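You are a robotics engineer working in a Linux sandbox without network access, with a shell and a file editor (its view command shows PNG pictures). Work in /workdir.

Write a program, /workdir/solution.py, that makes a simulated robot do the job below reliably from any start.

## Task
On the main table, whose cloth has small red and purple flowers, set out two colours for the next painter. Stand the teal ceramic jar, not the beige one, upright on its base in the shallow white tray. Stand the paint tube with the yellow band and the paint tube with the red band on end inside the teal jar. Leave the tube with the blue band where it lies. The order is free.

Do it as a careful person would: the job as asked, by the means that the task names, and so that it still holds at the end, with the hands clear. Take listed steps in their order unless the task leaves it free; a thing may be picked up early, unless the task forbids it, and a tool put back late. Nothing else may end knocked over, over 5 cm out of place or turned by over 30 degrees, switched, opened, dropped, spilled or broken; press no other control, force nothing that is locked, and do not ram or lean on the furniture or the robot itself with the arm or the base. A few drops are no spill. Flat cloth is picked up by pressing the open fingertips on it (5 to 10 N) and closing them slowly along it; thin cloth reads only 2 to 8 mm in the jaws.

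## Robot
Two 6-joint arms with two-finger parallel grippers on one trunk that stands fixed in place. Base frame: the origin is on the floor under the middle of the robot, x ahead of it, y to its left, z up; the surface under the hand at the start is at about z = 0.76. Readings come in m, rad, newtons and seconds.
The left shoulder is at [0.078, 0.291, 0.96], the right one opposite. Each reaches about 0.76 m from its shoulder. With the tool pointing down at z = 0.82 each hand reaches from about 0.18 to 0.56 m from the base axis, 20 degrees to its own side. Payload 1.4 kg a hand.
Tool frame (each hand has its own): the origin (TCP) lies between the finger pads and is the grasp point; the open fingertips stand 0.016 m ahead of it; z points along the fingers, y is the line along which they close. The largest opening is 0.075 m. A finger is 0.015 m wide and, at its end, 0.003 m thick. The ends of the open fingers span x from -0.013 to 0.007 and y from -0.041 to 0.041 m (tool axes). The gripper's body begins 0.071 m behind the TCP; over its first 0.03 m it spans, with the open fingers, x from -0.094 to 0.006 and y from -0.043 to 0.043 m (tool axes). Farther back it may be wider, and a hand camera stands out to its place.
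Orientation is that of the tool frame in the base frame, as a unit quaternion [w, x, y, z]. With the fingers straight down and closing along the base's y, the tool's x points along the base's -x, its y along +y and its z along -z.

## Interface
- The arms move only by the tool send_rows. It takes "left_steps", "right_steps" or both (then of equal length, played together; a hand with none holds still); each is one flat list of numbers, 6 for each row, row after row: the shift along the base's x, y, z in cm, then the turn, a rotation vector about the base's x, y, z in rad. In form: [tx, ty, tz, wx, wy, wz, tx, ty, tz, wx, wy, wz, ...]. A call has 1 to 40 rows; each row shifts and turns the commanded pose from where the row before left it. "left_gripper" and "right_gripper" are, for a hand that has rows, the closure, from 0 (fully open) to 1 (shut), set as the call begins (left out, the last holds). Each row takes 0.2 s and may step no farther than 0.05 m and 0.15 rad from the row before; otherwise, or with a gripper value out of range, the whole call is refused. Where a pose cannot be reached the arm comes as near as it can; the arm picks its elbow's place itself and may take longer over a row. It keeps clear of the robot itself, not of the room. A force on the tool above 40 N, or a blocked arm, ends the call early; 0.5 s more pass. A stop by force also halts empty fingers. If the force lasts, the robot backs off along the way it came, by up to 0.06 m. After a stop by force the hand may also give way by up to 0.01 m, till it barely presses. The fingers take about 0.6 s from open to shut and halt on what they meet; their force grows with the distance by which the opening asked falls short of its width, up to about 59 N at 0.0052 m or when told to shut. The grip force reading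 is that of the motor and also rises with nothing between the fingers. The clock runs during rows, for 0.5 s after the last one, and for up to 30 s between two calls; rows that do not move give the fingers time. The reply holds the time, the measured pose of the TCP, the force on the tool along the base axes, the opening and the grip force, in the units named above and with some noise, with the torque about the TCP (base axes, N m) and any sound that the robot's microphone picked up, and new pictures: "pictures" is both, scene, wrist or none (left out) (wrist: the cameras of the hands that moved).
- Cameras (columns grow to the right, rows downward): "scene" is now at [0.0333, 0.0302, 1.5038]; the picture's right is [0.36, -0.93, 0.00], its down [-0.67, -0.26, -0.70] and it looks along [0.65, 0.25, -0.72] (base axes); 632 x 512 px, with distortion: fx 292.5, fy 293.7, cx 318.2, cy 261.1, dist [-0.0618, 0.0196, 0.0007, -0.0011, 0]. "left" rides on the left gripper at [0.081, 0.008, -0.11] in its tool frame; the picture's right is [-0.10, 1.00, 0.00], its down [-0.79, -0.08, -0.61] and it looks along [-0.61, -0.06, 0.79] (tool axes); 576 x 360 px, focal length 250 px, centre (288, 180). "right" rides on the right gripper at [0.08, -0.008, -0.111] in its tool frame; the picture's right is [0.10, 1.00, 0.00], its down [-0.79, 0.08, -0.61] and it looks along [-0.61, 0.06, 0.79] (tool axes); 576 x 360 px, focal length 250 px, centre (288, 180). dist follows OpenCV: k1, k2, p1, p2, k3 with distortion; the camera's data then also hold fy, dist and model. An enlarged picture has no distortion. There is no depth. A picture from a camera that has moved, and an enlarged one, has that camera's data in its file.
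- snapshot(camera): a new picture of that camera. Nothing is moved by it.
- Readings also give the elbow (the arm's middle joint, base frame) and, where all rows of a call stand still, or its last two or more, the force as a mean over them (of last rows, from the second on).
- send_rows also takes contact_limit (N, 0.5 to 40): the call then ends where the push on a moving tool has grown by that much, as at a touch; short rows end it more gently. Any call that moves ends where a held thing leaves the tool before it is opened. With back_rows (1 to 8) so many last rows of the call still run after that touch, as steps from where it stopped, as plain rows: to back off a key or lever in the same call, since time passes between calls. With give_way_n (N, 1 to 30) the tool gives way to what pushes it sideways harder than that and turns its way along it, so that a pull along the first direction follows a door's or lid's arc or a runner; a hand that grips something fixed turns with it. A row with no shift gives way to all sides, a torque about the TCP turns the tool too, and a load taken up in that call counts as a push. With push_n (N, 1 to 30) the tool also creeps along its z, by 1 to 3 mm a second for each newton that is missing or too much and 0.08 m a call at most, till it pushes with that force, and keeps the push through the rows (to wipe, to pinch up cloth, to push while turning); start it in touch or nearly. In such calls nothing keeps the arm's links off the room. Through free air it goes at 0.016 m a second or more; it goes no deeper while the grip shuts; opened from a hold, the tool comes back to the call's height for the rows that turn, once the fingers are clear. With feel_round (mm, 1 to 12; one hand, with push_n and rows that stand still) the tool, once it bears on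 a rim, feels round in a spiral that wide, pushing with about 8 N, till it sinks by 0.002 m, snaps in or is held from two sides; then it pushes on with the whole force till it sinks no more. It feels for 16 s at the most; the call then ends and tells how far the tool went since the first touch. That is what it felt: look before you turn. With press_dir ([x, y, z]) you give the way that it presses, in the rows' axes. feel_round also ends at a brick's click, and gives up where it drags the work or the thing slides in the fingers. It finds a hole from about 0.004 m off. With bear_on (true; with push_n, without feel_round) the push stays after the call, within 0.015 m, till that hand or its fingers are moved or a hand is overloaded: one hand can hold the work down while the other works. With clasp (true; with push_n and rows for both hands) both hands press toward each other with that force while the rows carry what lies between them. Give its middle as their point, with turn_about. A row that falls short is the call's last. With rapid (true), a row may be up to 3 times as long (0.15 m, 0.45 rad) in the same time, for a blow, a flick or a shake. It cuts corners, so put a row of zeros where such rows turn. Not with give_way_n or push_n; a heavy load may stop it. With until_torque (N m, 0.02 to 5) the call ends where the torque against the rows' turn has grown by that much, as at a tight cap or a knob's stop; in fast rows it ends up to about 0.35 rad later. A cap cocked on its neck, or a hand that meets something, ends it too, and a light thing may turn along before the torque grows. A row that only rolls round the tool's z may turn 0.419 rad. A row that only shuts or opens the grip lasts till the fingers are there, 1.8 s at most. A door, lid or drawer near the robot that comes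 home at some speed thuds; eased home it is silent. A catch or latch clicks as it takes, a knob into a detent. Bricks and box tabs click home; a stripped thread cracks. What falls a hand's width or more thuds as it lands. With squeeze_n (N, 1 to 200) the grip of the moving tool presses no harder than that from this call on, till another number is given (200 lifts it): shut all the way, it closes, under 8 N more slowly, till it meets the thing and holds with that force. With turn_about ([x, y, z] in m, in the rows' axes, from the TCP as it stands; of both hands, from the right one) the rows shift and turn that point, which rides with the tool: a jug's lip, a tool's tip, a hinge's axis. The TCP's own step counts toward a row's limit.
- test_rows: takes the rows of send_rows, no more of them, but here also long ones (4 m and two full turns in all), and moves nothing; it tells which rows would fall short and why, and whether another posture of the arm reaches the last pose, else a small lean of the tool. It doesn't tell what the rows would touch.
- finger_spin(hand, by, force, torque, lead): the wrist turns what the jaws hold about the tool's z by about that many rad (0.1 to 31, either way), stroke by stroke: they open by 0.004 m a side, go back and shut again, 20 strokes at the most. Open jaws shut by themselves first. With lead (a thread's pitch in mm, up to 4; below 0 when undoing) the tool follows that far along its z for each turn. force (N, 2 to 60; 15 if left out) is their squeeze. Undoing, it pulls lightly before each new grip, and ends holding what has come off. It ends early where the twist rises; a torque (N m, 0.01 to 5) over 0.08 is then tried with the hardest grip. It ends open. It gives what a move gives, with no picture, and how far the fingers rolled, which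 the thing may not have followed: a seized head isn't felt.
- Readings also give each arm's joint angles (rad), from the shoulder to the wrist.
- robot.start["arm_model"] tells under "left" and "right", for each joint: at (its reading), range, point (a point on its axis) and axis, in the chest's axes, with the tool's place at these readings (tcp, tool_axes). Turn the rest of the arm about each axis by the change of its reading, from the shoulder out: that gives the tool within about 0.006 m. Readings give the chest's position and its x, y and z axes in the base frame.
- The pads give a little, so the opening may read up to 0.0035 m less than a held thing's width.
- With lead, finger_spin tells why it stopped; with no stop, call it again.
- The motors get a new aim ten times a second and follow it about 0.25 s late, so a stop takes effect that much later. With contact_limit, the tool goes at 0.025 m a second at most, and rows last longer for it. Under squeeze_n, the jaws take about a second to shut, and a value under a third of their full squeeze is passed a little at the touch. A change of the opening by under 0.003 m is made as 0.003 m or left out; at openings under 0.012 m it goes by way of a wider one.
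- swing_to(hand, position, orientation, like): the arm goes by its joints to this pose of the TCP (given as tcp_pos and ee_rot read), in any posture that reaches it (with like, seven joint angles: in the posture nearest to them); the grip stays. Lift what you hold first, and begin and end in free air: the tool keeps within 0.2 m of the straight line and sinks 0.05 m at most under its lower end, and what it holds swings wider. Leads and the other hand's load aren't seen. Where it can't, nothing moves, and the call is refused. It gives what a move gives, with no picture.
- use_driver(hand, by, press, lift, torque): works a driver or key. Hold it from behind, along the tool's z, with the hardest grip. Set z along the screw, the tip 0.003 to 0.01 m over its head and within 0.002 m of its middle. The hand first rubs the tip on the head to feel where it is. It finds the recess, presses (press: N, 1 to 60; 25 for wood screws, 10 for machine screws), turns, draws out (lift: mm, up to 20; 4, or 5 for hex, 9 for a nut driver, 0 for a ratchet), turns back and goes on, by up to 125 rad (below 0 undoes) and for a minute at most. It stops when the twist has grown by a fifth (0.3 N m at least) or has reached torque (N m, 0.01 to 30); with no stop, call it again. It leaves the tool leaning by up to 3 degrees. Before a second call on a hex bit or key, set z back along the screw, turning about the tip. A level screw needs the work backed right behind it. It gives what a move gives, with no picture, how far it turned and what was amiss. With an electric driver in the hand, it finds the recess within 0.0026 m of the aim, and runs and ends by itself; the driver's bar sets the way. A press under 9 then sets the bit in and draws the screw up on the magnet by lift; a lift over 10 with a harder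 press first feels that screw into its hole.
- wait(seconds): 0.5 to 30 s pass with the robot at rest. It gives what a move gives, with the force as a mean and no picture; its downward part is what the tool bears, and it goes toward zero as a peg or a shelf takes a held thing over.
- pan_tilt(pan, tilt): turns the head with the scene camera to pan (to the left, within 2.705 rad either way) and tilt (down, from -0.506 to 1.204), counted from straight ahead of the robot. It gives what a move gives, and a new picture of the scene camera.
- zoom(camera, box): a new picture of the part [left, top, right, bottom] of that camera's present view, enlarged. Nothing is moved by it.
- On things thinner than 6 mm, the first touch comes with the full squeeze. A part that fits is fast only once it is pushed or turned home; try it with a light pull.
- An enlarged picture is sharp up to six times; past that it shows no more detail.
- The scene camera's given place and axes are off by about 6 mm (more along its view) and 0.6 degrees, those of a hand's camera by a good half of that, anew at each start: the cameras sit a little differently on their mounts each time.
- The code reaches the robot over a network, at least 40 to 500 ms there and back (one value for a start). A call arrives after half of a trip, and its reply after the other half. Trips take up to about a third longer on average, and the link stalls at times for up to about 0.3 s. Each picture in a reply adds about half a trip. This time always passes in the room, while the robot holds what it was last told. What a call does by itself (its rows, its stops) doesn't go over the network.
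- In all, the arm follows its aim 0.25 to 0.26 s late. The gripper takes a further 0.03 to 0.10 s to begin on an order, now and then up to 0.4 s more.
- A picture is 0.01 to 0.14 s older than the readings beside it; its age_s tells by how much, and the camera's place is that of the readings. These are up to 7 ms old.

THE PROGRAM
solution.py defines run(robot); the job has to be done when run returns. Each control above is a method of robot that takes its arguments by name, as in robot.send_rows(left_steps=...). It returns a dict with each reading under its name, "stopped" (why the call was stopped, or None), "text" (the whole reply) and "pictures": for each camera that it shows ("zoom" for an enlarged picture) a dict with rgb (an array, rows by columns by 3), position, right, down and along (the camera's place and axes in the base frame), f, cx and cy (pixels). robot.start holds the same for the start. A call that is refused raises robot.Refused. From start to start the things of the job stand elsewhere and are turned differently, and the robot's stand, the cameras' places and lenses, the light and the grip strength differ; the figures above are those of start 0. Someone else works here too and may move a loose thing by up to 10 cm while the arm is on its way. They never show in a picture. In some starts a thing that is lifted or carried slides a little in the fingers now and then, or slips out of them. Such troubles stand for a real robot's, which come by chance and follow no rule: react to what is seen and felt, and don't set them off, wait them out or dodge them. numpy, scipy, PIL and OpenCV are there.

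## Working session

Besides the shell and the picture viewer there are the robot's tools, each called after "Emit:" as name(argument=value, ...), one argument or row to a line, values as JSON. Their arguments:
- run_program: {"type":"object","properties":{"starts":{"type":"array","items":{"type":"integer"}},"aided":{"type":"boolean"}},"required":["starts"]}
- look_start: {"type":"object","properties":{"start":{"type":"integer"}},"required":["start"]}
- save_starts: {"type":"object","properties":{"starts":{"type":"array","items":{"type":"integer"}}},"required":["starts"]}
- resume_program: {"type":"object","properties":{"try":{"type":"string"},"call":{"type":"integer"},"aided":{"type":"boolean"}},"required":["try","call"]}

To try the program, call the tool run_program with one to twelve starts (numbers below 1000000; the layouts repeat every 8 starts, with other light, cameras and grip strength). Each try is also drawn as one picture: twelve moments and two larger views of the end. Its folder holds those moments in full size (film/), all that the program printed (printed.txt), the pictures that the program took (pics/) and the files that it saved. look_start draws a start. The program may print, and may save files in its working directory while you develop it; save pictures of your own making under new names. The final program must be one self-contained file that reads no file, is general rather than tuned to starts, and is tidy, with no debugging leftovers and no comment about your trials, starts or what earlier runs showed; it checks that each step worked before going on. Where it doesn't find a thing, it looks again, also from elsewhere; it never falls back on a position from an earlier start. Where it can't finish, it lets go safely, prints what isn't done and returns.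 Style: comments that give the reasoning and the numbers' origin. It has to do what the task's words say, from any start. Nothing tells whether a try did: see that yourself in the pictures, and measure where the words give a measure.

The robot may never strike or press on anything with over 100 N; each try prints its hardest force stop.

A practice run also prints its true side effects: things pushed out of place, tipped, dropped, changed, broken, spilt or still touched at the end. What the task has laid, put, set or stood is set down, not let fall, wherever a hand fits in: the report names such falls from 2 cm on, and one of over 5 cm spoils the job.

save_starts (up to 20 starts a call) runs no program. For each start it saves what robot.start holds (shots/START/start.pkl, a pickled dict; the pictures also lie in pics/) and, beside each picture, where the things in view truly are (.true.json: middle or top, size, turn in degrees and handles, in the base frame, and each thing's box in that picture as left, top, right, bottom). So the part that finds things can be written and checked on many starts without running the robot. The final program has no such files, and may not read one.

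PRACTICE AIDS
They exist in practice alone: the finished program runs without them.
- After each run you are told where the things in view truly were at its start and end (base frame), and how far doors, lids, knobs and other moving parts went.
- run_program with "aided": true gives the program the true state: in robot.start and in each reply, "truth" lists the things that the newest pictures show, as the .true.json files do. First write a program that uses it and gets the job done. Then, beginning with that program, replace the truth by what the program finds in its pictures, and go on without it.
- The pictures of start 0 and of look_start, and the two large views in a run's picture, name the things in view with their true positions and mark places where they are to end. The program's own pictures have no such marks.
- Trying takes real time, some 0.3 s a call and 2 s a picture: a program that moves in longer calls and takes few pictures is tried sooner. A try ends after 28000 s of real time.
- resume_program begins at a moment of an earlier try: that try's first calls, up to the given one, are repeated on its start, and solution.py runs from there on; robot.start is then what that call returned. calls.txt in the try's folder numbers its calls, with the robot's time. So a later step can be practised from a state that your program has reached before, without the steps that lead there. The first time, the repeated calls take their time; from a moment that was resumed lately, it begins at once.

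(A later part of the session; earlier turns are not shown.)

```bash
cd /workdir && cat src/e_job.py | head -420
```

```text
# ---------------------------------------------------------------- the job

CRADLE = 0.033    # the opening that takes its shoulder in, with 5 mm to spare on each side
LEAN = deg(5)     # of a tube as it is let go, so that it tips to a known side
GAP = 0.012       # under it then: any deeper, and the fingers would fill the jar's mouth
STEPS = 9         # the job takes three steps; the others are for setbacks


class Job(Body):

    def __init__(self, robot):
        self.jar, self.tray = Jar(), Tray()
        self.tubes = [Tube("yellow"), Tube("red")]
        super().__init__(robot, [self.jar, self.tray, *self.tubes, Tube("blue")])
        self.inside = set()        # the tubes that stand in the jar

    # ------------------------------------------------------------ looking

    def park(self, *arms):
        """Beside the robot and high, the hands hide nothing of the table from the head."""
        goals = {arm: Pose([0.25, 0.47 * arm.sign, 1.0], tool_axes(0.7 * arm.sign, 0.25))
                 for arm in arms or self.arms}
        for arm, goal in goals.items():
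            if norm(goal.p - arm.tool().p) > 0.05:
                self.travel({arm: goal})

    def table_views(self):
        """Four enlarged pictures, of about 1 mm a pixel, cover all that the arms reach."""
        return [self.scene(np.array([x, y, TABLE]), 0.31)
                for x, y in ((0.75, 0.17), (0.75, -0.25), (0.38, 0.17), (0.38, -0.22))]

    def in_tray(self, point, margin=0.0):
        """Whether a point lies over the tray's floor, by a margin."""
        return self.tray.pose is not None and np.all(
            np.abs(self.tray.pose.inv()(point)[:2]) < Tray.INSIDE - margin)

    def resting(self, thing, pose):
        """The like pose in which the thing rests on the cloth, or on the tray's floor."""
        thing.pose = thing.level(pose)
        raised = thing is not self.tray and self.in_tray(thing.middle())
        return thing.pose.moved(UP * Tray.FLOOR * raised)

    def search(self, thing, views):
        """Finds a thing that rests on the table or in the tray; its pose is None if it is not."""
        last, found = thing.pose, [(0.0, None)]
        for view in views:
            if last is not None and view.shows(view.project(last.p), 40):
                thing.pose = self.resting(thing, last)
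                found.append((thing.fit([view], ON_TABLE), thing.pose))
        if max(f[0] for f in found) < 0.6:
            for view in views:
                for guess in thing.guesses(view):
                    thing.pose = self.resting(thing, guess)
                    if view.shows(view.project(thing.middle())):
                        found.append((thing.fit([view], ON_TABLE, thing.SEARCH), thing.pose))
        thing.quality, thing.pose = max(found, key=lambda f: f[0])
        if thing.quality < 0.42:
            thing.pose = None
        return thing.pose is not None

    def survey(self, views):
        """Finds all the things, and maps the cloth between them."""
        for thing in [self.tray, *(t for t in self.things if t is not self.tray)]:
            if thing not in [arm.load for arm in self.arms]:
                self.search(thing, views)
        self.cloth = Cloth(views)
        for thing in self.things:
            if thing.pose is not None:
                self.cloth.cut_out(views[0], thing.pose(thing.corners()))
        print("  survey", *[f"{t.name[:3]} {(1000*t.middle()).round()} {np.degrees(bearing(t.pose.R[:,0])):.0f} {t.quality:.2f};" for t in self.things if t.pose is not None])

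    def calibrate(self):
        """Maps the cloth, and finds by it the errors of the cameras' mounts and of the arms."""
        self.park()
        self.turn_head(0.0, 0.9)
        views = self.table_views()
        self.survey(views)
        shots = []
        looks = {arm: [View(self.robot.start["pictures"][arm.side])] for arm in self.arms}
        for x, y, z, azimuth, tilt in ((0.36, 0.17, 0.97, -0.3, 0.0), (0.45, 0.13, 0.97, -0.2, 0.55)):
            self.travel({arm: Pose([x, y * arm.sign, z], tool_axes(azimuth * arm.sign, tilt))
                         for arm in self.arms}, left_gripper=0.0, right_gripper=0.0)
            self.note(self.robot.wait(seconds=0.5))
            for arm in self.arms:
                view = self.hand_view(arm)
                looks[arm].append(view)
                if view.matches:
                    shots.append((arm, arm.reading, arm.q, view))
        for arm in self.arms:
            arm.fit_mount(looks[arm])
            arm.sightings = []

        # Seen from a head that leans other than it is said to, the map is skewed, and the
        # hands' pictures do not quite fit it. The lean that makes them fit is the true one.
        eye, starts = self.overview.pose.p, [shot[3].pose for shot in shots]

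        def misfit(x):
            gaps = [x[:2] / 0.02]
            for (*_, view), start, step in zip(shots, starts, x[2:].reshape(-1, 6)):
                view.pose = start.plus(step)
                rays = (view.matches[0] - eye) @ turn([x[0], x[1], 0]).T
                points = eye + rays * (TABLE - eye[2]) / rays[:, 2:]
                gaps.append((view.project(points) - view.matches[1]).ravel())
            return np.concatenate(gaps)

        x = least_squares(misfit, np.zeros(2 + 6 * len(shots)), loss="cauchy", f_scale=0.5,
                          x_scale=0.002).x
        misfit(x)
        self.correct_scene(views, [0, 0, 0, x[0], x[1], 0])
        # The head's height sets the map's scale; the tray's known size gives it.
        scale = 1.0
        if self.search(self.tray, views):
            best = min(views, key=lambda v: norm(v.project(self.tray.middle()) - np.divide(v.size, 2)))
            scale = np.clip(self.tray.seen_scale(best) or 1.0, 0.97, 1.03)
        below = np.array([eye[0], eye[1], TABLE])
        self.correct_scene(views, [*((eye - below) * (1 / scale - 1)), 0, 0, 0])
        for arm, reading, q, view in shots:
            arm.sighted(Pose(below + (view.pose.p - below) / scale, view.pose.R), reading, q)
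        self.survey(views)
        print("  scene", np.degrees(x[:2]).round(2), round(scale, 4), len(shots))

    def correct_scene(self, views, step):
        self.scene_error += step
        for view in views + [self.overview]:
            view.pose = view.pose.plus(np.array(step))

    def look_from_hands(self, thing):
        """Looks for a thing that the head does not see, with the hands' cameras."""
        for arm in self.arms:
            for x, y, azimuth in ((0.36, 0.15, -0.3), (0.45, 0.38, -0.3), (0.5, 0.02, 0.1)):
                self.travel({arm: Pose([x, y * arm.sign, 0.99], tool_axes(azimuth * arm.sign, 0.2))})
                if self.search(thing, [self.hand_view(arm)]):
                    self.park(arm)
                    return True
            self.park(arm)
        return False

    def nearest_arm(self, *things):
        return min(self.arms, key=lambda arm: max(arm.distance(t.pose.p) for t in things))

    def other(self, arm):
        return self.arms[arm is self.arms[0]]

    def count_tubes(self):
        """Looks down into the jar and counts the caps; the bands are hidden from there."""
        jar, arm = self.jar, self.nearest_arm(self.jar)
        mouth = jar.pose(UP * Jar.HEIGHT)
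        azimuth = arm.azimuth(mouth)
        # The camera looks past the fingers, so only a hand rolled aside lets it look down.
        R = tool_axes(azimuth, deg(30), deg(15) * arm.sign) @ turn(UP * deg(90) * arm.sign)
        eye = mouth + UP * 0.19 - 0.03 * heading(azimuth)
        self.travel({arm: Pose(eye - R @ arm.mount.p, R)}, **arm.opening(OPEN))
        view = self.hand_closeup(arm, self.hand_view(arm), mouth, 0.09)
        self.park(arm)
        jar.fit([view], ON_TABLE, 0.01)
        print("  peek", jar.quality)
        return len(self.inside)

    # ------------------------------------------------------------ the jar

    def rim_grip(self, arm):
        """The pose that pinches the jar's wall at one side, and its depth under the rim.

        The jar is wider than the fingers open, so one finger goes into it. The farther off
        it stands, the flatter the hand has to lie. The fingers' straight edges then dip under
        the rim along a chord, which has to be short enough for the inner one to fit the curve.
        """
        mouth, offset = self.jar.pose(UP * Jar.HEIGHT), Jar.TOP - 0.004
        lean = aligning(UP, self.jar.pose.R[:, 2])
        azimuth = arm.azimuth(mouth) + arm.sign * np.arcsin(offset / arm.distance(mouth))
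        ahead = heading(azimuth)
        for tilt in deg(np.arange(40, 76)):
            # Best centred on the wall's widest place; at full stretch the tips only just get there.
            past, before = (np.interp(tilt, deg([40, 52, 62, 75]), ends) for ends in
                            ([0.011, 0.017, 0.017, 0.002], [0.014, 0.021, 0.021, 0.03]))
            depth = (past + before) / np.tan(tilt)
            corner = arm.sign * offset * np.cross(UP, ahead) + past * ahead - UP * depth
            R = lean @ tool_axes(azimuth, tilt)
            grip = Pose(mouth + lean @ corner - R @ TIP_CORNER, R)
            if arm.reaches(grip, 0.8 if tilt < deg(64) else 0.62):
                print("  tilt", np.degrees(tilt).round(), depth.round(4))
                return grip, depth
        return None, None

    def steer_by_jar(self, arm, doubt):
        """Takes the hand's true place from the jar: a flat hand's camera sees no cloth."""
        view, jar = self.hand_view(arm), self.jar
        known = jar.pose
        quality = jar.fit([view], (doubt, doubt, doubt / 2, 0, 0, 0), doubt)
        shift, jar.pose = known.p - jar.pose.p, known
        print("  jar seen", round(quality, 2), np.round(1000 * shift, 1), bool(view.matches), arm.q[2])
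        if quality < 0.5 or norm(shift) > 0.03:
            raise Retry("the jar is not where it was")
        arm.sighted(view.pose.moved(shift), arm.reading, arm.q)

    def pick_jar(self, arm):
        grip, depth = self.rim_grip(arm)
        if grip is None:
            raise Retry("the jar is out of reach")
        back = -heading(arm.azimuth(grip.p))
        self.travel({arm: grip.moved(UP * 0.06 + back * 0.1)}, **arm.opening(0.045))
        for above, within, doubt in ((0.028, 0.012, 0.02), (0.014, 0.005, 0.012)):
            self.steer_by_jar(arm, doubt)
            grip, depth = self.rim_grip(arm)
            if grip is None:
                raise Retry("the jar is out of reach")
            self.settle(arm, grip.moved(UP * (depth + above)), within)
        for _ in range(3):
            self.steer_by_jar(arm, 0.006)
            miss = grip.p - arm.tool().p
            print("  miss", (1000 * miss).round(1))
            if norm(miss) < 0.007 and miss[2] > -0.003:
                break
            self.settle(arm, grip, 0.003, step=0.006, tries=3)
        self.grip(arm, 0)
        print("  width", arm.width, arm.grip_force)
        if not 0.002 < arm.width < 0.02:
            raise Retry("the fingers missed the jar's wall")
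        arm.take(self.jar)
        self.bear(arm, Jar.WEIGHT)

    def see_held_jar(self, arm):
        """The hand's camera tells how the jar hangs in the fingers, the head's where both are."""
        jar, view = self.jar, self.hand_view(arm)
        jar.pose = before = arm.tool() @ arm.hold
        if jar.fit([view], (0.005, 0.005, 0.005, 0.1, 0.1, 0), 0.014) > 0.5:
            arm.take(jar)
        print("  held", round(jar.quality, 2), (1000 * jar.pose.minus(before)).round(), arm.width)
        jar.pose = before = arm.tool() @ arm.hold
        scene = self.scene(jar.pose.p, 0.19)
        if jar.fit([scene], (0.02, 0.02, 0.001, 0.03, 0.03, 0), 0.02) > 0.5:
            arm.sighted(jar.pose @ arm.hold.inv() @ arm.mount, arm.reading, arm.q)
        print("  head", round(jar.quality, 2), (1000 * jar.pose.minus(before)).round(), jar.pose.p, jar.pose.R[:, 2])
        return scene

    def jar_goal(self, arm, spot):
        """The tool's pose at which the held jar stands upright at a spot."""
        now = arm.tool() @ arm.hold
        swing = turn(UP * (arm.azimuth(spot) - arm.azimuth(now.p)))
        return Pose(spot, swing @ aligning(now.R[:, 2], UP) @ now.R) @ arm.hold.inv()

    def set_jar_down(self, arm, spot):
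        goal = self.jar_goal(arm, spot)
        self.settle(arm, goal.moved(UP * 0.012), 0.005, step=0.008, tries=3)
        self.line(arm, goal, 0.004)
        # As the joints unwind the hand sinks, till the jar's whole weight is on its base.
        self.bear(arm, -Jar.WEIGHT)
        print("  down", (1000 * arm.tool().minus(goal)).round())
        self.jar.pose, arm.load = arm.tool() @ arm.hold, None
        self.grip(arm, 0.03)
        self.rise(arm, 0.06)

    def move_jar(self):
        tray, arm = self.tray, self.nearest_arm(self.jar, self.tray)
        self.pick_jar(arm)
        self.jar_home = self.jar.pose.p
        # The base has to clear the tray's rim, though the arm droops by 2 cm on its way.
        height = Tray.HEIGHT + 0.03
        self.rise(arm, height)
        self.see_held_jar(arm)
        self.rise(arm, TABLE + height - self.jar.pose.p[2])
        for _ in range(3):
            self.settle(arm, self.jar_goal(arm, tray.pose(UP * height)), 0.008, 0.015, tries=3)
            known = tray.pose
            if not self.search(tray, [self.see_held_jar(arm)]):
                tray.pose = known
                if not self.search(tray, self.table_views()):
                    raise Retry("the tray is not where it was")
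            print("  tray", tray.quality, tray.pose.p)
            if norm(tray.pose.p - known.p) < 0.02:
                break
        self.set_jar_down(arm, tray.pose(UP * Tray.FLOOR))

    # ------------------------------------------------------------ the tubes

    @staticmethod
    def tube_grip(tube, tilt, side, reverse, opening):
        """The pose that takes a lying tube by its band, where it balances.

        The fingers go as deep as leaves their lowest corner 2 mm above the tube's underside.
        None, if they then do not get past its axis.
        """
        R = tool_axes(bearing(-tube.pose.R[:, 0]) + np.pi * reverse, tilt, side)
        drop = -((finger_points(opening) - [0, 0, TIP[2]]) @ R[2]).min()
        bite = (0.007 - drop) / -R[2, 2]
        return Pose(tube.middle() - R @ [0, 0, TIP[2] - bite], R) if bite > 0 else None

    def choose_tube_grip(self, arm, tube, reverse):
        """The plainest grip that is in reach and clear of other things, and its clearance."""
        best = (0.0, None)
        angles = itertools.product(np.arange(-12, 45, 4), np.arange(-18, 19, 6))
        for tilt, side in deg(sorted(angles, key=lambda a: abs(a[0] - 14) + 2.5 * abs(a[1]))):
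            for opening in (0.044, 0.034):
                style = (tilt, side, reverse, opening)
                grip = self.tube_grip(tube, *style)
                if grip is None:
                    continue
                if not (arm.reaches(grip, 0.75) and arm.reaches(grip.moved(UP * 0.07), 0.5)):
                    break
                gap = self.clearance(grip(np.vstack([finger_points(opening), BODY])), [tube])
                if gap > 0.005:
                    return gap, style
                best = max(best, (gap, style), key=lambda b: b[0])
        return best

    def pick_tube(self, arm, tube, style):
        print("  style", arm.side, np.degrees(style[:2]).round(), style[2:])
        self.travel({arm: self.tube_grip(tube, *style).moved(UP * 0.07)}, **arm.opening(style[3]))

        def aim():
            before, whole = tube.middle(), self.hand_view(arm)
            quality = tube.fit([self.hand_closeup(arm, whole, before, 0.07)], ON_TABLE)
            print("  tube seen", round(quality, 2), np.round(1000 * (tube.middle() - before), 1), bool(whole.matches))
            if quality < 0.35:
                raise Retry(f"the {tube.name} is not where it was")
            return self.tube_grip(tube, *style)

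        self.settle(arm, aim().moved(UP * 0.026), 0.0025, 0.008)
        self.home_in(arm, aim, 0.002)
        self.pinch(arm, tube, 0.03)      # the band is 28 mm wide at its far edge
        self.rise(arm, 0.06)

    def see_held_tube(self, arm):
        """Fits the tube in the air, to the pictures of the head and of the hand that holds it."""
        tube, whole = arm.load, self.hand_view(arm)
        tube.pose = before = arm.tool() @ arm.hold
        views = [self.scene(tube.middle(), 0.08), self.hand_closeup(arm, whole, tube.middle(), 0.09)]
        found = [(0.0, before)]
        # It may have slid along its axis, or swung about the line between the pads.
        for swing, slide in itertools.product(deg([0, -20, 20]), (0, -0.012, 0.012)):
            pivot = Pose(TIP) @ Pose(R=turn([0, swing, 0])) @ Pose(-TIP)
            tube.pose = arm.tool() @ pivot @ arm.hold @ Pose([slide, 0, 0])
            tube.fit(views, (0.01, 0.01, 0.01, 0.15, 0.15, 0.15), 0.012)
            if abs(arm.off_middle(tube)) < 0.005:
                found.append((tube.quality, tube.pose))
                if tube.quality > 0.6:
                    break
        quality, tube.pose = max(found, key=lambda f: f[0])
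        change = tube.pose.minus(before)
        print("  in air", round(quality, 2), len(found), np.round(1000 * change[:3], 1), np.round(np.degrees(change[3:]), 1), bool(whole.matches), arm.width, arm.grip_force, (1000 * arm.off_middle(tube)).round(1))
        if quality < 0.45:
            arm.sure = False
            raise Retry(f"the {tube.name} is not as it should be in the fingers")
        arm.take(tube)
        return whole

    def lay_tube(self, arm, picker):
        """Lays the held tube on the free cloth before the robot, pointing away from picker.

        Held by its end it has to go down aslant and on edge, or the hand would meet the table.
        """
        tube, hand = arm.load, np.vstack([finger_points(0.04), BODY])
        spots = [np.array([x, y, 0]) for y in (-0.04, 0.04, -0.12, 0.12) for x in (0.39, 0.43)]
        for (slope, roll), swing, spot in itertools.product(
                deg([(0, 0), (8, 0), (-8, 0), (16, 90), (16, -90), (30, 90), (30, -90)]),
                deg([0, 30, -30, 60, -60, 90, -90, 135, -135, 180]), spots):
            pose = (tube.lying(spot, picker.azimuth(spot) + np.pi + swing)
                    @ Pose(R=turn([0, -slope, 0]) @ turn([roll, 0, 0])))
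            pose = pose.moved(UP * (TABLE + 0.002 - pose(tube.corners())[:, 2].min()))
            goal = pose @ arm.hold.inv()
            if (goal(hand)[:, 2].min() > TABLE and arm.reaches(goal)
                    and arm.reaches(goal.moved(UP * 0.06))
                    and self.clearance(goal(arm.points_at_risk())) > 0.025):
                break
        else:
            raise Retry(f"there is no room to lay the {tube.name} down")
        print("  lay", np.degrees([slope, roll, swing]).round(), spot)
        self.travel({arm: goal.moved(UP * 0.06)})
        self.hand_view(arm)
        self.settle(arm, goal, 0.003, step=0.008, tries=3)
        tube.pose, arm.load = pose, None
        self.grip(arm, 0.04)
        self.back_off(arm)

    @staticmethod
    def shoulder_grip(rake, flip, short=0.0):
        """The pose, in the tube's frame, that holds it from the cap's end, 12 mm past the shoulder.

        One finger is under the tube and one on top; flip (1 or -1) tells which. On the thinner
        cap or crimp the fingers' squeeze would not be held to its limit.
        """
        R = np.c_[[0, -flip, 0], flip * UP, [-1, 0, 0]] @ turn([0, -rake, 0])
        # The hand is so high that the lower finger all but touches the shoulder.
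        return Pose([Tube.SHOULDER - 0.012 + short, 0, CRADLE / 2 - Tube.RADIUS - 0.001] - R @ TIP, R)

    def offer(self, giver, taker):
        """A pose of the tube, aslant on its crimp, that suits both arms, and the taker's grip.

        Raked by 25 degrees the fingers fit the jar's mouth best; a far jar asks for more.
        """
        spot = self.jar.pose(UP * 0.09)
        for rake in deg(np.arange(25, 44, 2)):
            R = tool_axes(taker.azimuth(spot), rake)
            if taker.reaches(Pose(spot - R @ TIP, R), 0.7):
                break
        giving_hand = giver.hold.inv()(np.vstack([finger_points(0.046), BODY]))
        for flip in (taker.sign, -taker.sign):
            grip = self.shoulder_grip(rake, flip)
            gap = cKDTree(giving_hand).query(grip(BODY))[0].min()
            print("  hands", flip, gap)
            if gap < 0.015:
                continue
            hands = np.vstack([giving_hand, grip(np.vstack([finger_points(CRADLE), BODY]))])
            for slope, swing, x, y in itertools.product(deg([28, 36]), (0.0, 0.4, -0.4),
                                                        (0.42, 0.37), (-0.04, 0.04, -0.12)):
                foot = np.array([x, y * taker.sign, TABLE + Tube.REST * np.cos(slope)])
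                yaw = taker.azimuth(foot) + np.pi + swing
                pose = Pose(foot, turn(UP * yaw) @ turn([0, -slope, 0]))
                if (self.clearance(pose(hands)) > 0.03 and pose(hands)[:, 2].min() > TABLE + 0.015
                        and giver.reaches(pose @ giver.hold.inv(), 0.8)
                        and all(taker.reaches(pose @ self.shoulder_grip(rake, flip, short), 0.8)
                                for short in (0, 0.07))):
                    print("  offer", np.degrees([rake, slope]).round(), flip, swing, x, y)
                    return pose, (rake, flip)
        return None

    def hand_over(self, giver, taker, offered, style):
        """The other hand takes the tube from its end: only so does it reach the jar's floor.

        Two hands' squeezes together would burst it. So the giver leans it from the cloth onto
```

```bash
cd /workdir && sed -n 420,600p src/e_job.py; cat src/z_dev.py; cat rig.py
```

```text
        Two hands' squeezes together would burst it. So the giver leans it from the cloth onto
        the taker's lower finger, and lets go before the taker shuts.
        """
        tube = giver.load
        self.travel({giver: offered.moved(UP * 0.035) @ giver.hold.inv()})

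        self.see_held_tube(giver)
        for _ in range(4):
            self.settle(giver, offered @ giver.hold.inv(), 0.0015, 0.008, tries=3)
            self.see_held_tube(giver)
            print("  foot", (1000 * (tube.pose.p - offered.p)).round(1))
            if tube.pose.p[2] - offered.p[2] < 0.0015:
                break
            offered = Pose([*tube.pose.p[:2], offered.p[2] - 0.0005], tube.pose.R)
        leaning = tube.pose

        def cradle(short=0.0):
            # The giver hides the band from this side; the cap shows a shift, but no turn.
            tube.pose, whole = leaning, self.hand_view(taker)
            tube.fit([self.hand_closeup(taker, whole, tube.pose([Tube.SHOULDER, 0, 0]), 0.06)],
                     (0.002, 0.002, 0.002, 0, 0, 0), 0.006)
            print("  cap", round(tube.quality, 2), (1000 * (tube.pose.p - leaning.p)).round(1), bool(whole.matches))
            return tube.pose @ self.shoulder_grip(*style, short)

        self.travel({taker: leaning @ self.shoulder_grip(*style, 0.07)}, **taker.opening(CRADLE))
        self.settle(taker, cradle(0.038), 0.002, 0.008)
        self.home_in(taker, cradle, 0.002)
        giver.load = None
        self.grip(giver, 0.046)
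        self.pinch(taker, tube, 2 * Tube.RADIUS + 0.003)
        self.back_off(giver)
        self.park(giver)
        self.rise(taker, 0.04)

    def hanging(self, arm, foot, lean):
        """The tool's pose that has the held tube's flat end at foot, and its cap to one side.

        High up, where the arm's reach is shorter, the cap has to lean to the robot as well.
        """
        azimuth = arm.azimuth(foot)
        for back in deg(np.arange(0, 30, 2)):
            R = tool_axes(azimuth, deg(25))
            axis = turn(UP * azimuth) @ [-np.tan(back), np.tan(lean), 1]
            R = aligning(R @ arm.hold.R[:, 0], axis) @ R
            pose = Pose(foot - R @ arm.hold.p, R)
            if arm.reaches(pose, 0.7):
                return pose
        raise Retry("the jar is out of reach")

    def into_jar(self, arm, height):
        """The tool's pose on the way down into the jar, with the tube so high above its floor.

        At the end the fingers are in the middle of the mouth. The first tube, let go, tips to
        the left wall; the second leans more, so that its foot comes down beside the first's.
        """
        lean = LEAN * (2 if self.inside else 1)
        foot = self.jar.pose(UP * (Jar.FLOOR + GAP))
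        points = np.vstack([finger_points(arm.width + 0.005), arm.hold(arm.load.corners())])
        points = self.hanging(arm, foot, lean)(points) - self.jar.pose.p
        points = points[points[:, 2] < Jar.HEIGHT + 0.003]
        shifts = np.array(list(itertools.product(*[np.arange(-0.025, 0.025, 0.001)] * 2, [0])))
        excess = norm((points + shifts[:, None])[..., :2], axis=2) - self.jar.radius(points[:, 2])
        return self.hanging(arm, foot + shifts[excess.max(1).argmin()] + UP * (height - GAP), lean)

    def insert(self, arm):
        tube, jar = arm.load, self.jar
        self.see_held_tube(arm)
        self.travel({arm: self.into_jar(arm, Jar.HEIGHT + 0.035)})
        for height, within in ((Jar.HEIGHT + 0.008, 0.006), (0.07, 0.003), (0.04, 0.002), (GAP, 0.003)):
            known = jar.pose
            view = self.see_held_tube(arm) if height > 0.05 else self.hand_view(arm)
            quality = jar.fit([view], ON_TABLE, 0.01)
            print("  jar", round(quality, 2), (1000 * (jar.pose.p - known.p)).round(1), bool(view.matches))
            if quality < 0.25:
                raise Retry("the jar is not where it was")
            print("  miss", self.settle(arm, self.into_jar(arm, height), within, 0.008, tries=3), arm.q[2])
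        self.hand_view(arm)
        print("  foot", (1000 * jar.pose.inv()((arm.tool() @ arm.hold).p)).round(1))
        print("  hold", (1000 * arm.hold([Tube.SHOULDER, 0, 0])).round(1), arm.hold.R[:, 0])
        self.inside.add(tube)
        tube.pose = arm.load = None
        self.grip(arm, arm.width + 0.005)
        self.rise(arm, 0.07, 0.008)

    def fetch_tube(self, tube):
        """Picks a tube up as the handover needs it; failing that, in any way that is open."""
        taker = self.nearest_arm(self.jar)
        best = (0.0, None, None)
        for arm, reverse in itertools.product((self.other(taker), taker), (False, True)):
            gap, style = self.choose_tube_grip(arm, tube, reverse)
            best = max(best, (gap, style, arm), key=lambda b: b[0])
            if gap > 0.004:
                break
        _, style, arm = best
        if style is None:
            raise Retry(f"no hand can get at the {tube.name}")
        self.pick_tube(arm, tube, style)
        return arm

    def stand_tube(self, holder):
        """Brings the held tube into the jar, or else lays it where it can be gripped better."""
        taker = self.nearest_arm(self.jar)
        giver = self.other(taker)
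        if not holder.sure:
            return self.lay_tube(holder, giver)
        by_its_end = holder.hold.R[2, 0] < -0.7
        if not by_its_end:
            offer = holder is giver and self.offer(giver, taker)
            if not offer:
                return self.lay_tube(holder, giver)
            self.hand_over(giver, taker, *offer)
            holder = taker
        self.insert(holder)

    # ------------------------------------------------------------ the whole

    def step(self):
        """Looks at the table and does the next thing. True if there is nothing left to do."""
        self.park()
        self.survey(self.table_views())
        for thing in (self.tray, self.jar):
            if thing.pose is None and not self.look_from_hands(thing):
                raise Retry(f"the {thing.name} is not to be seen")
        holder = next((arm for arm in self.arms if arm.load), None)
        if holder:
            return self.stand_tube(holder)
        if not self.in_tray(self.jar.pose.p, Jar.FOOT):
            return self.move_jar()
        self.inside = {tube for tube in self.inside if tube.pose is None}
        gone = [tube for tube in self.tubes if tube.pose is None]
        if gone and self.count_tubes() >= len(gone):
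            self.inside = set(gone)
        left = [tube for tube in self.tubes if tube not in self.inside]
        for tube in sorted(left, key=lambda t: t.pose is None):
            if tube.pose is None and not self.look_from_hands(tube):
                raise Retry(f"the {tube.name} is not to be seen")
            return self.stand_tube(self.fetch_tube(tube))
        return True

    def recover(self):
        """After a setback: notes what has been lost, sets the jar down, and frees the hands."""
        self.note(self.robot.wait(seconds=1.0))
        for arm in self.arms:
            print("  recover", arm.side, arm.load and arm.load.name, arm.width, arm.tool().p)
            if arm.load and not arm.holds():
                arm.load.pose = arm.load = None
        for arm in self.arms:
            if arm.load is self.jar:
                self.set_jar_down(arm, self.jar_home)
            elif not arm.load and arm.width < 0.03:
                self.grip(arm, 0.035)
        for arm in sorted(self.arms, key=lambda arm: arm.load is not None):
            if not arm.load and norm(arm.tool().p - self.other(arm).tool().p) < 0.12:
                self.back_off(arm)
                self.park(arm)
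            elif arm.tool().p[2] < TABLE + Jar.HEIGHT + 0.04:
                self.rise(arm, 0.07)

    def work(self):
        self.calibrate()
        failed = False
        for _ in range(STEPS):
            try:
                if failed:
                    self.recover()
                failed = False
                if self.step():
                    print("Done: the teal jar stands in the tray, with both tubes in it.")
                    self.scene(self.jar.middle(), 0.1)
                    return
            except (Retry, self.robot.Refused) as trouble:
                print("Setback:", trouble)
                failed = True
        print("Not done")


def run(robot):
    Job(robot).work()


_run = run
def run(robot):
    import pickle, traceback, sys, io
    np.set_printoptions(precision=4, suppress=True, linewidth=150)
    log = [("start", {}, robot.start)]
    class Rec:
        start = robot.start; Refused = robot.Refused
        def __getattr__(self, name):
            def call(**kw):
                r = getattr(robot, name)(**kw); log.append((name, kw, r)); return r
            return call
    fits = []; plain = Thing.fit
    def fit(self, views, slack, search=0.008):
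        b = self.pose; q = plain(self, views, slack, search)
        fits.append(dict(call=len(log) - 1, name=self.name, views=[(v.rgb, v.K, v.pose.p, v.pose.R) for v in views], before=(b.p, b.R), after=(self.pose.p, self.pose.R), slack=slack, search=search, q=q, by=sys._getframe(1).f_code.co_name))
        return q
    Thing.fit = fit
    out = sys.stdout; buf = io.StringIO()
    class Tee:
        def write(self, s): buf.write(s if s != "\n" else f"   [{len(log)-1}]\n")
        def flush(self): pass
    sys.stdout = Tee()
    try: _run(Rec())
    except Exception as e: print("  ", [f"{f.name}:{f.lineno}" for f in traceback.extract_tb(e.__traceback__)]); print(repr(e))
    sys.stdout = out
    open("out.txt", "w").write(buf.getvalue()); log[0][1]["fits"] = fits; pickle.dump(log, open("log.pkl", "wb"))
    print("\n".join(l for l in buf.getvalue().split("\n") if not l.startswith("  ") )[-700:])
import numpy as np
z=[0]*6
class Rig:
    def __init__(s,robot): s.r=robot; s.top=29
    def g(s,w,n=3,**k):
        r=s.r.send_rows(right_steps=z*n,right_gripper=min(1,1-w/75),**k); return round(r['right_width']*1000,1),r['right_finger_force']
    def size(s):
        p=s.r.zoom(camera='right',box=[200,120,376,230])['pictures']['zoom']['rgb'].astype(int)
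        y=(np.minimum(p[...,0],p[...,1])-p[...,2]>22); rows=np.flatnonzero(y.sum(1)>20)
        ext=[np.ptp(np.percentile(np.flatnonzero(y[r]),[2,98])) for r in rows]
        return int(np.percentile(ext,75))
    def touch(s,least=2.5):
        for w in np.arange(s.top,12,-0.4):
            s.g(w+3.5,2); a,f=s.g(w)
            if f>least: break
        s.top=w+(0.8 if f>6.5 else 0)
        return a,f
```

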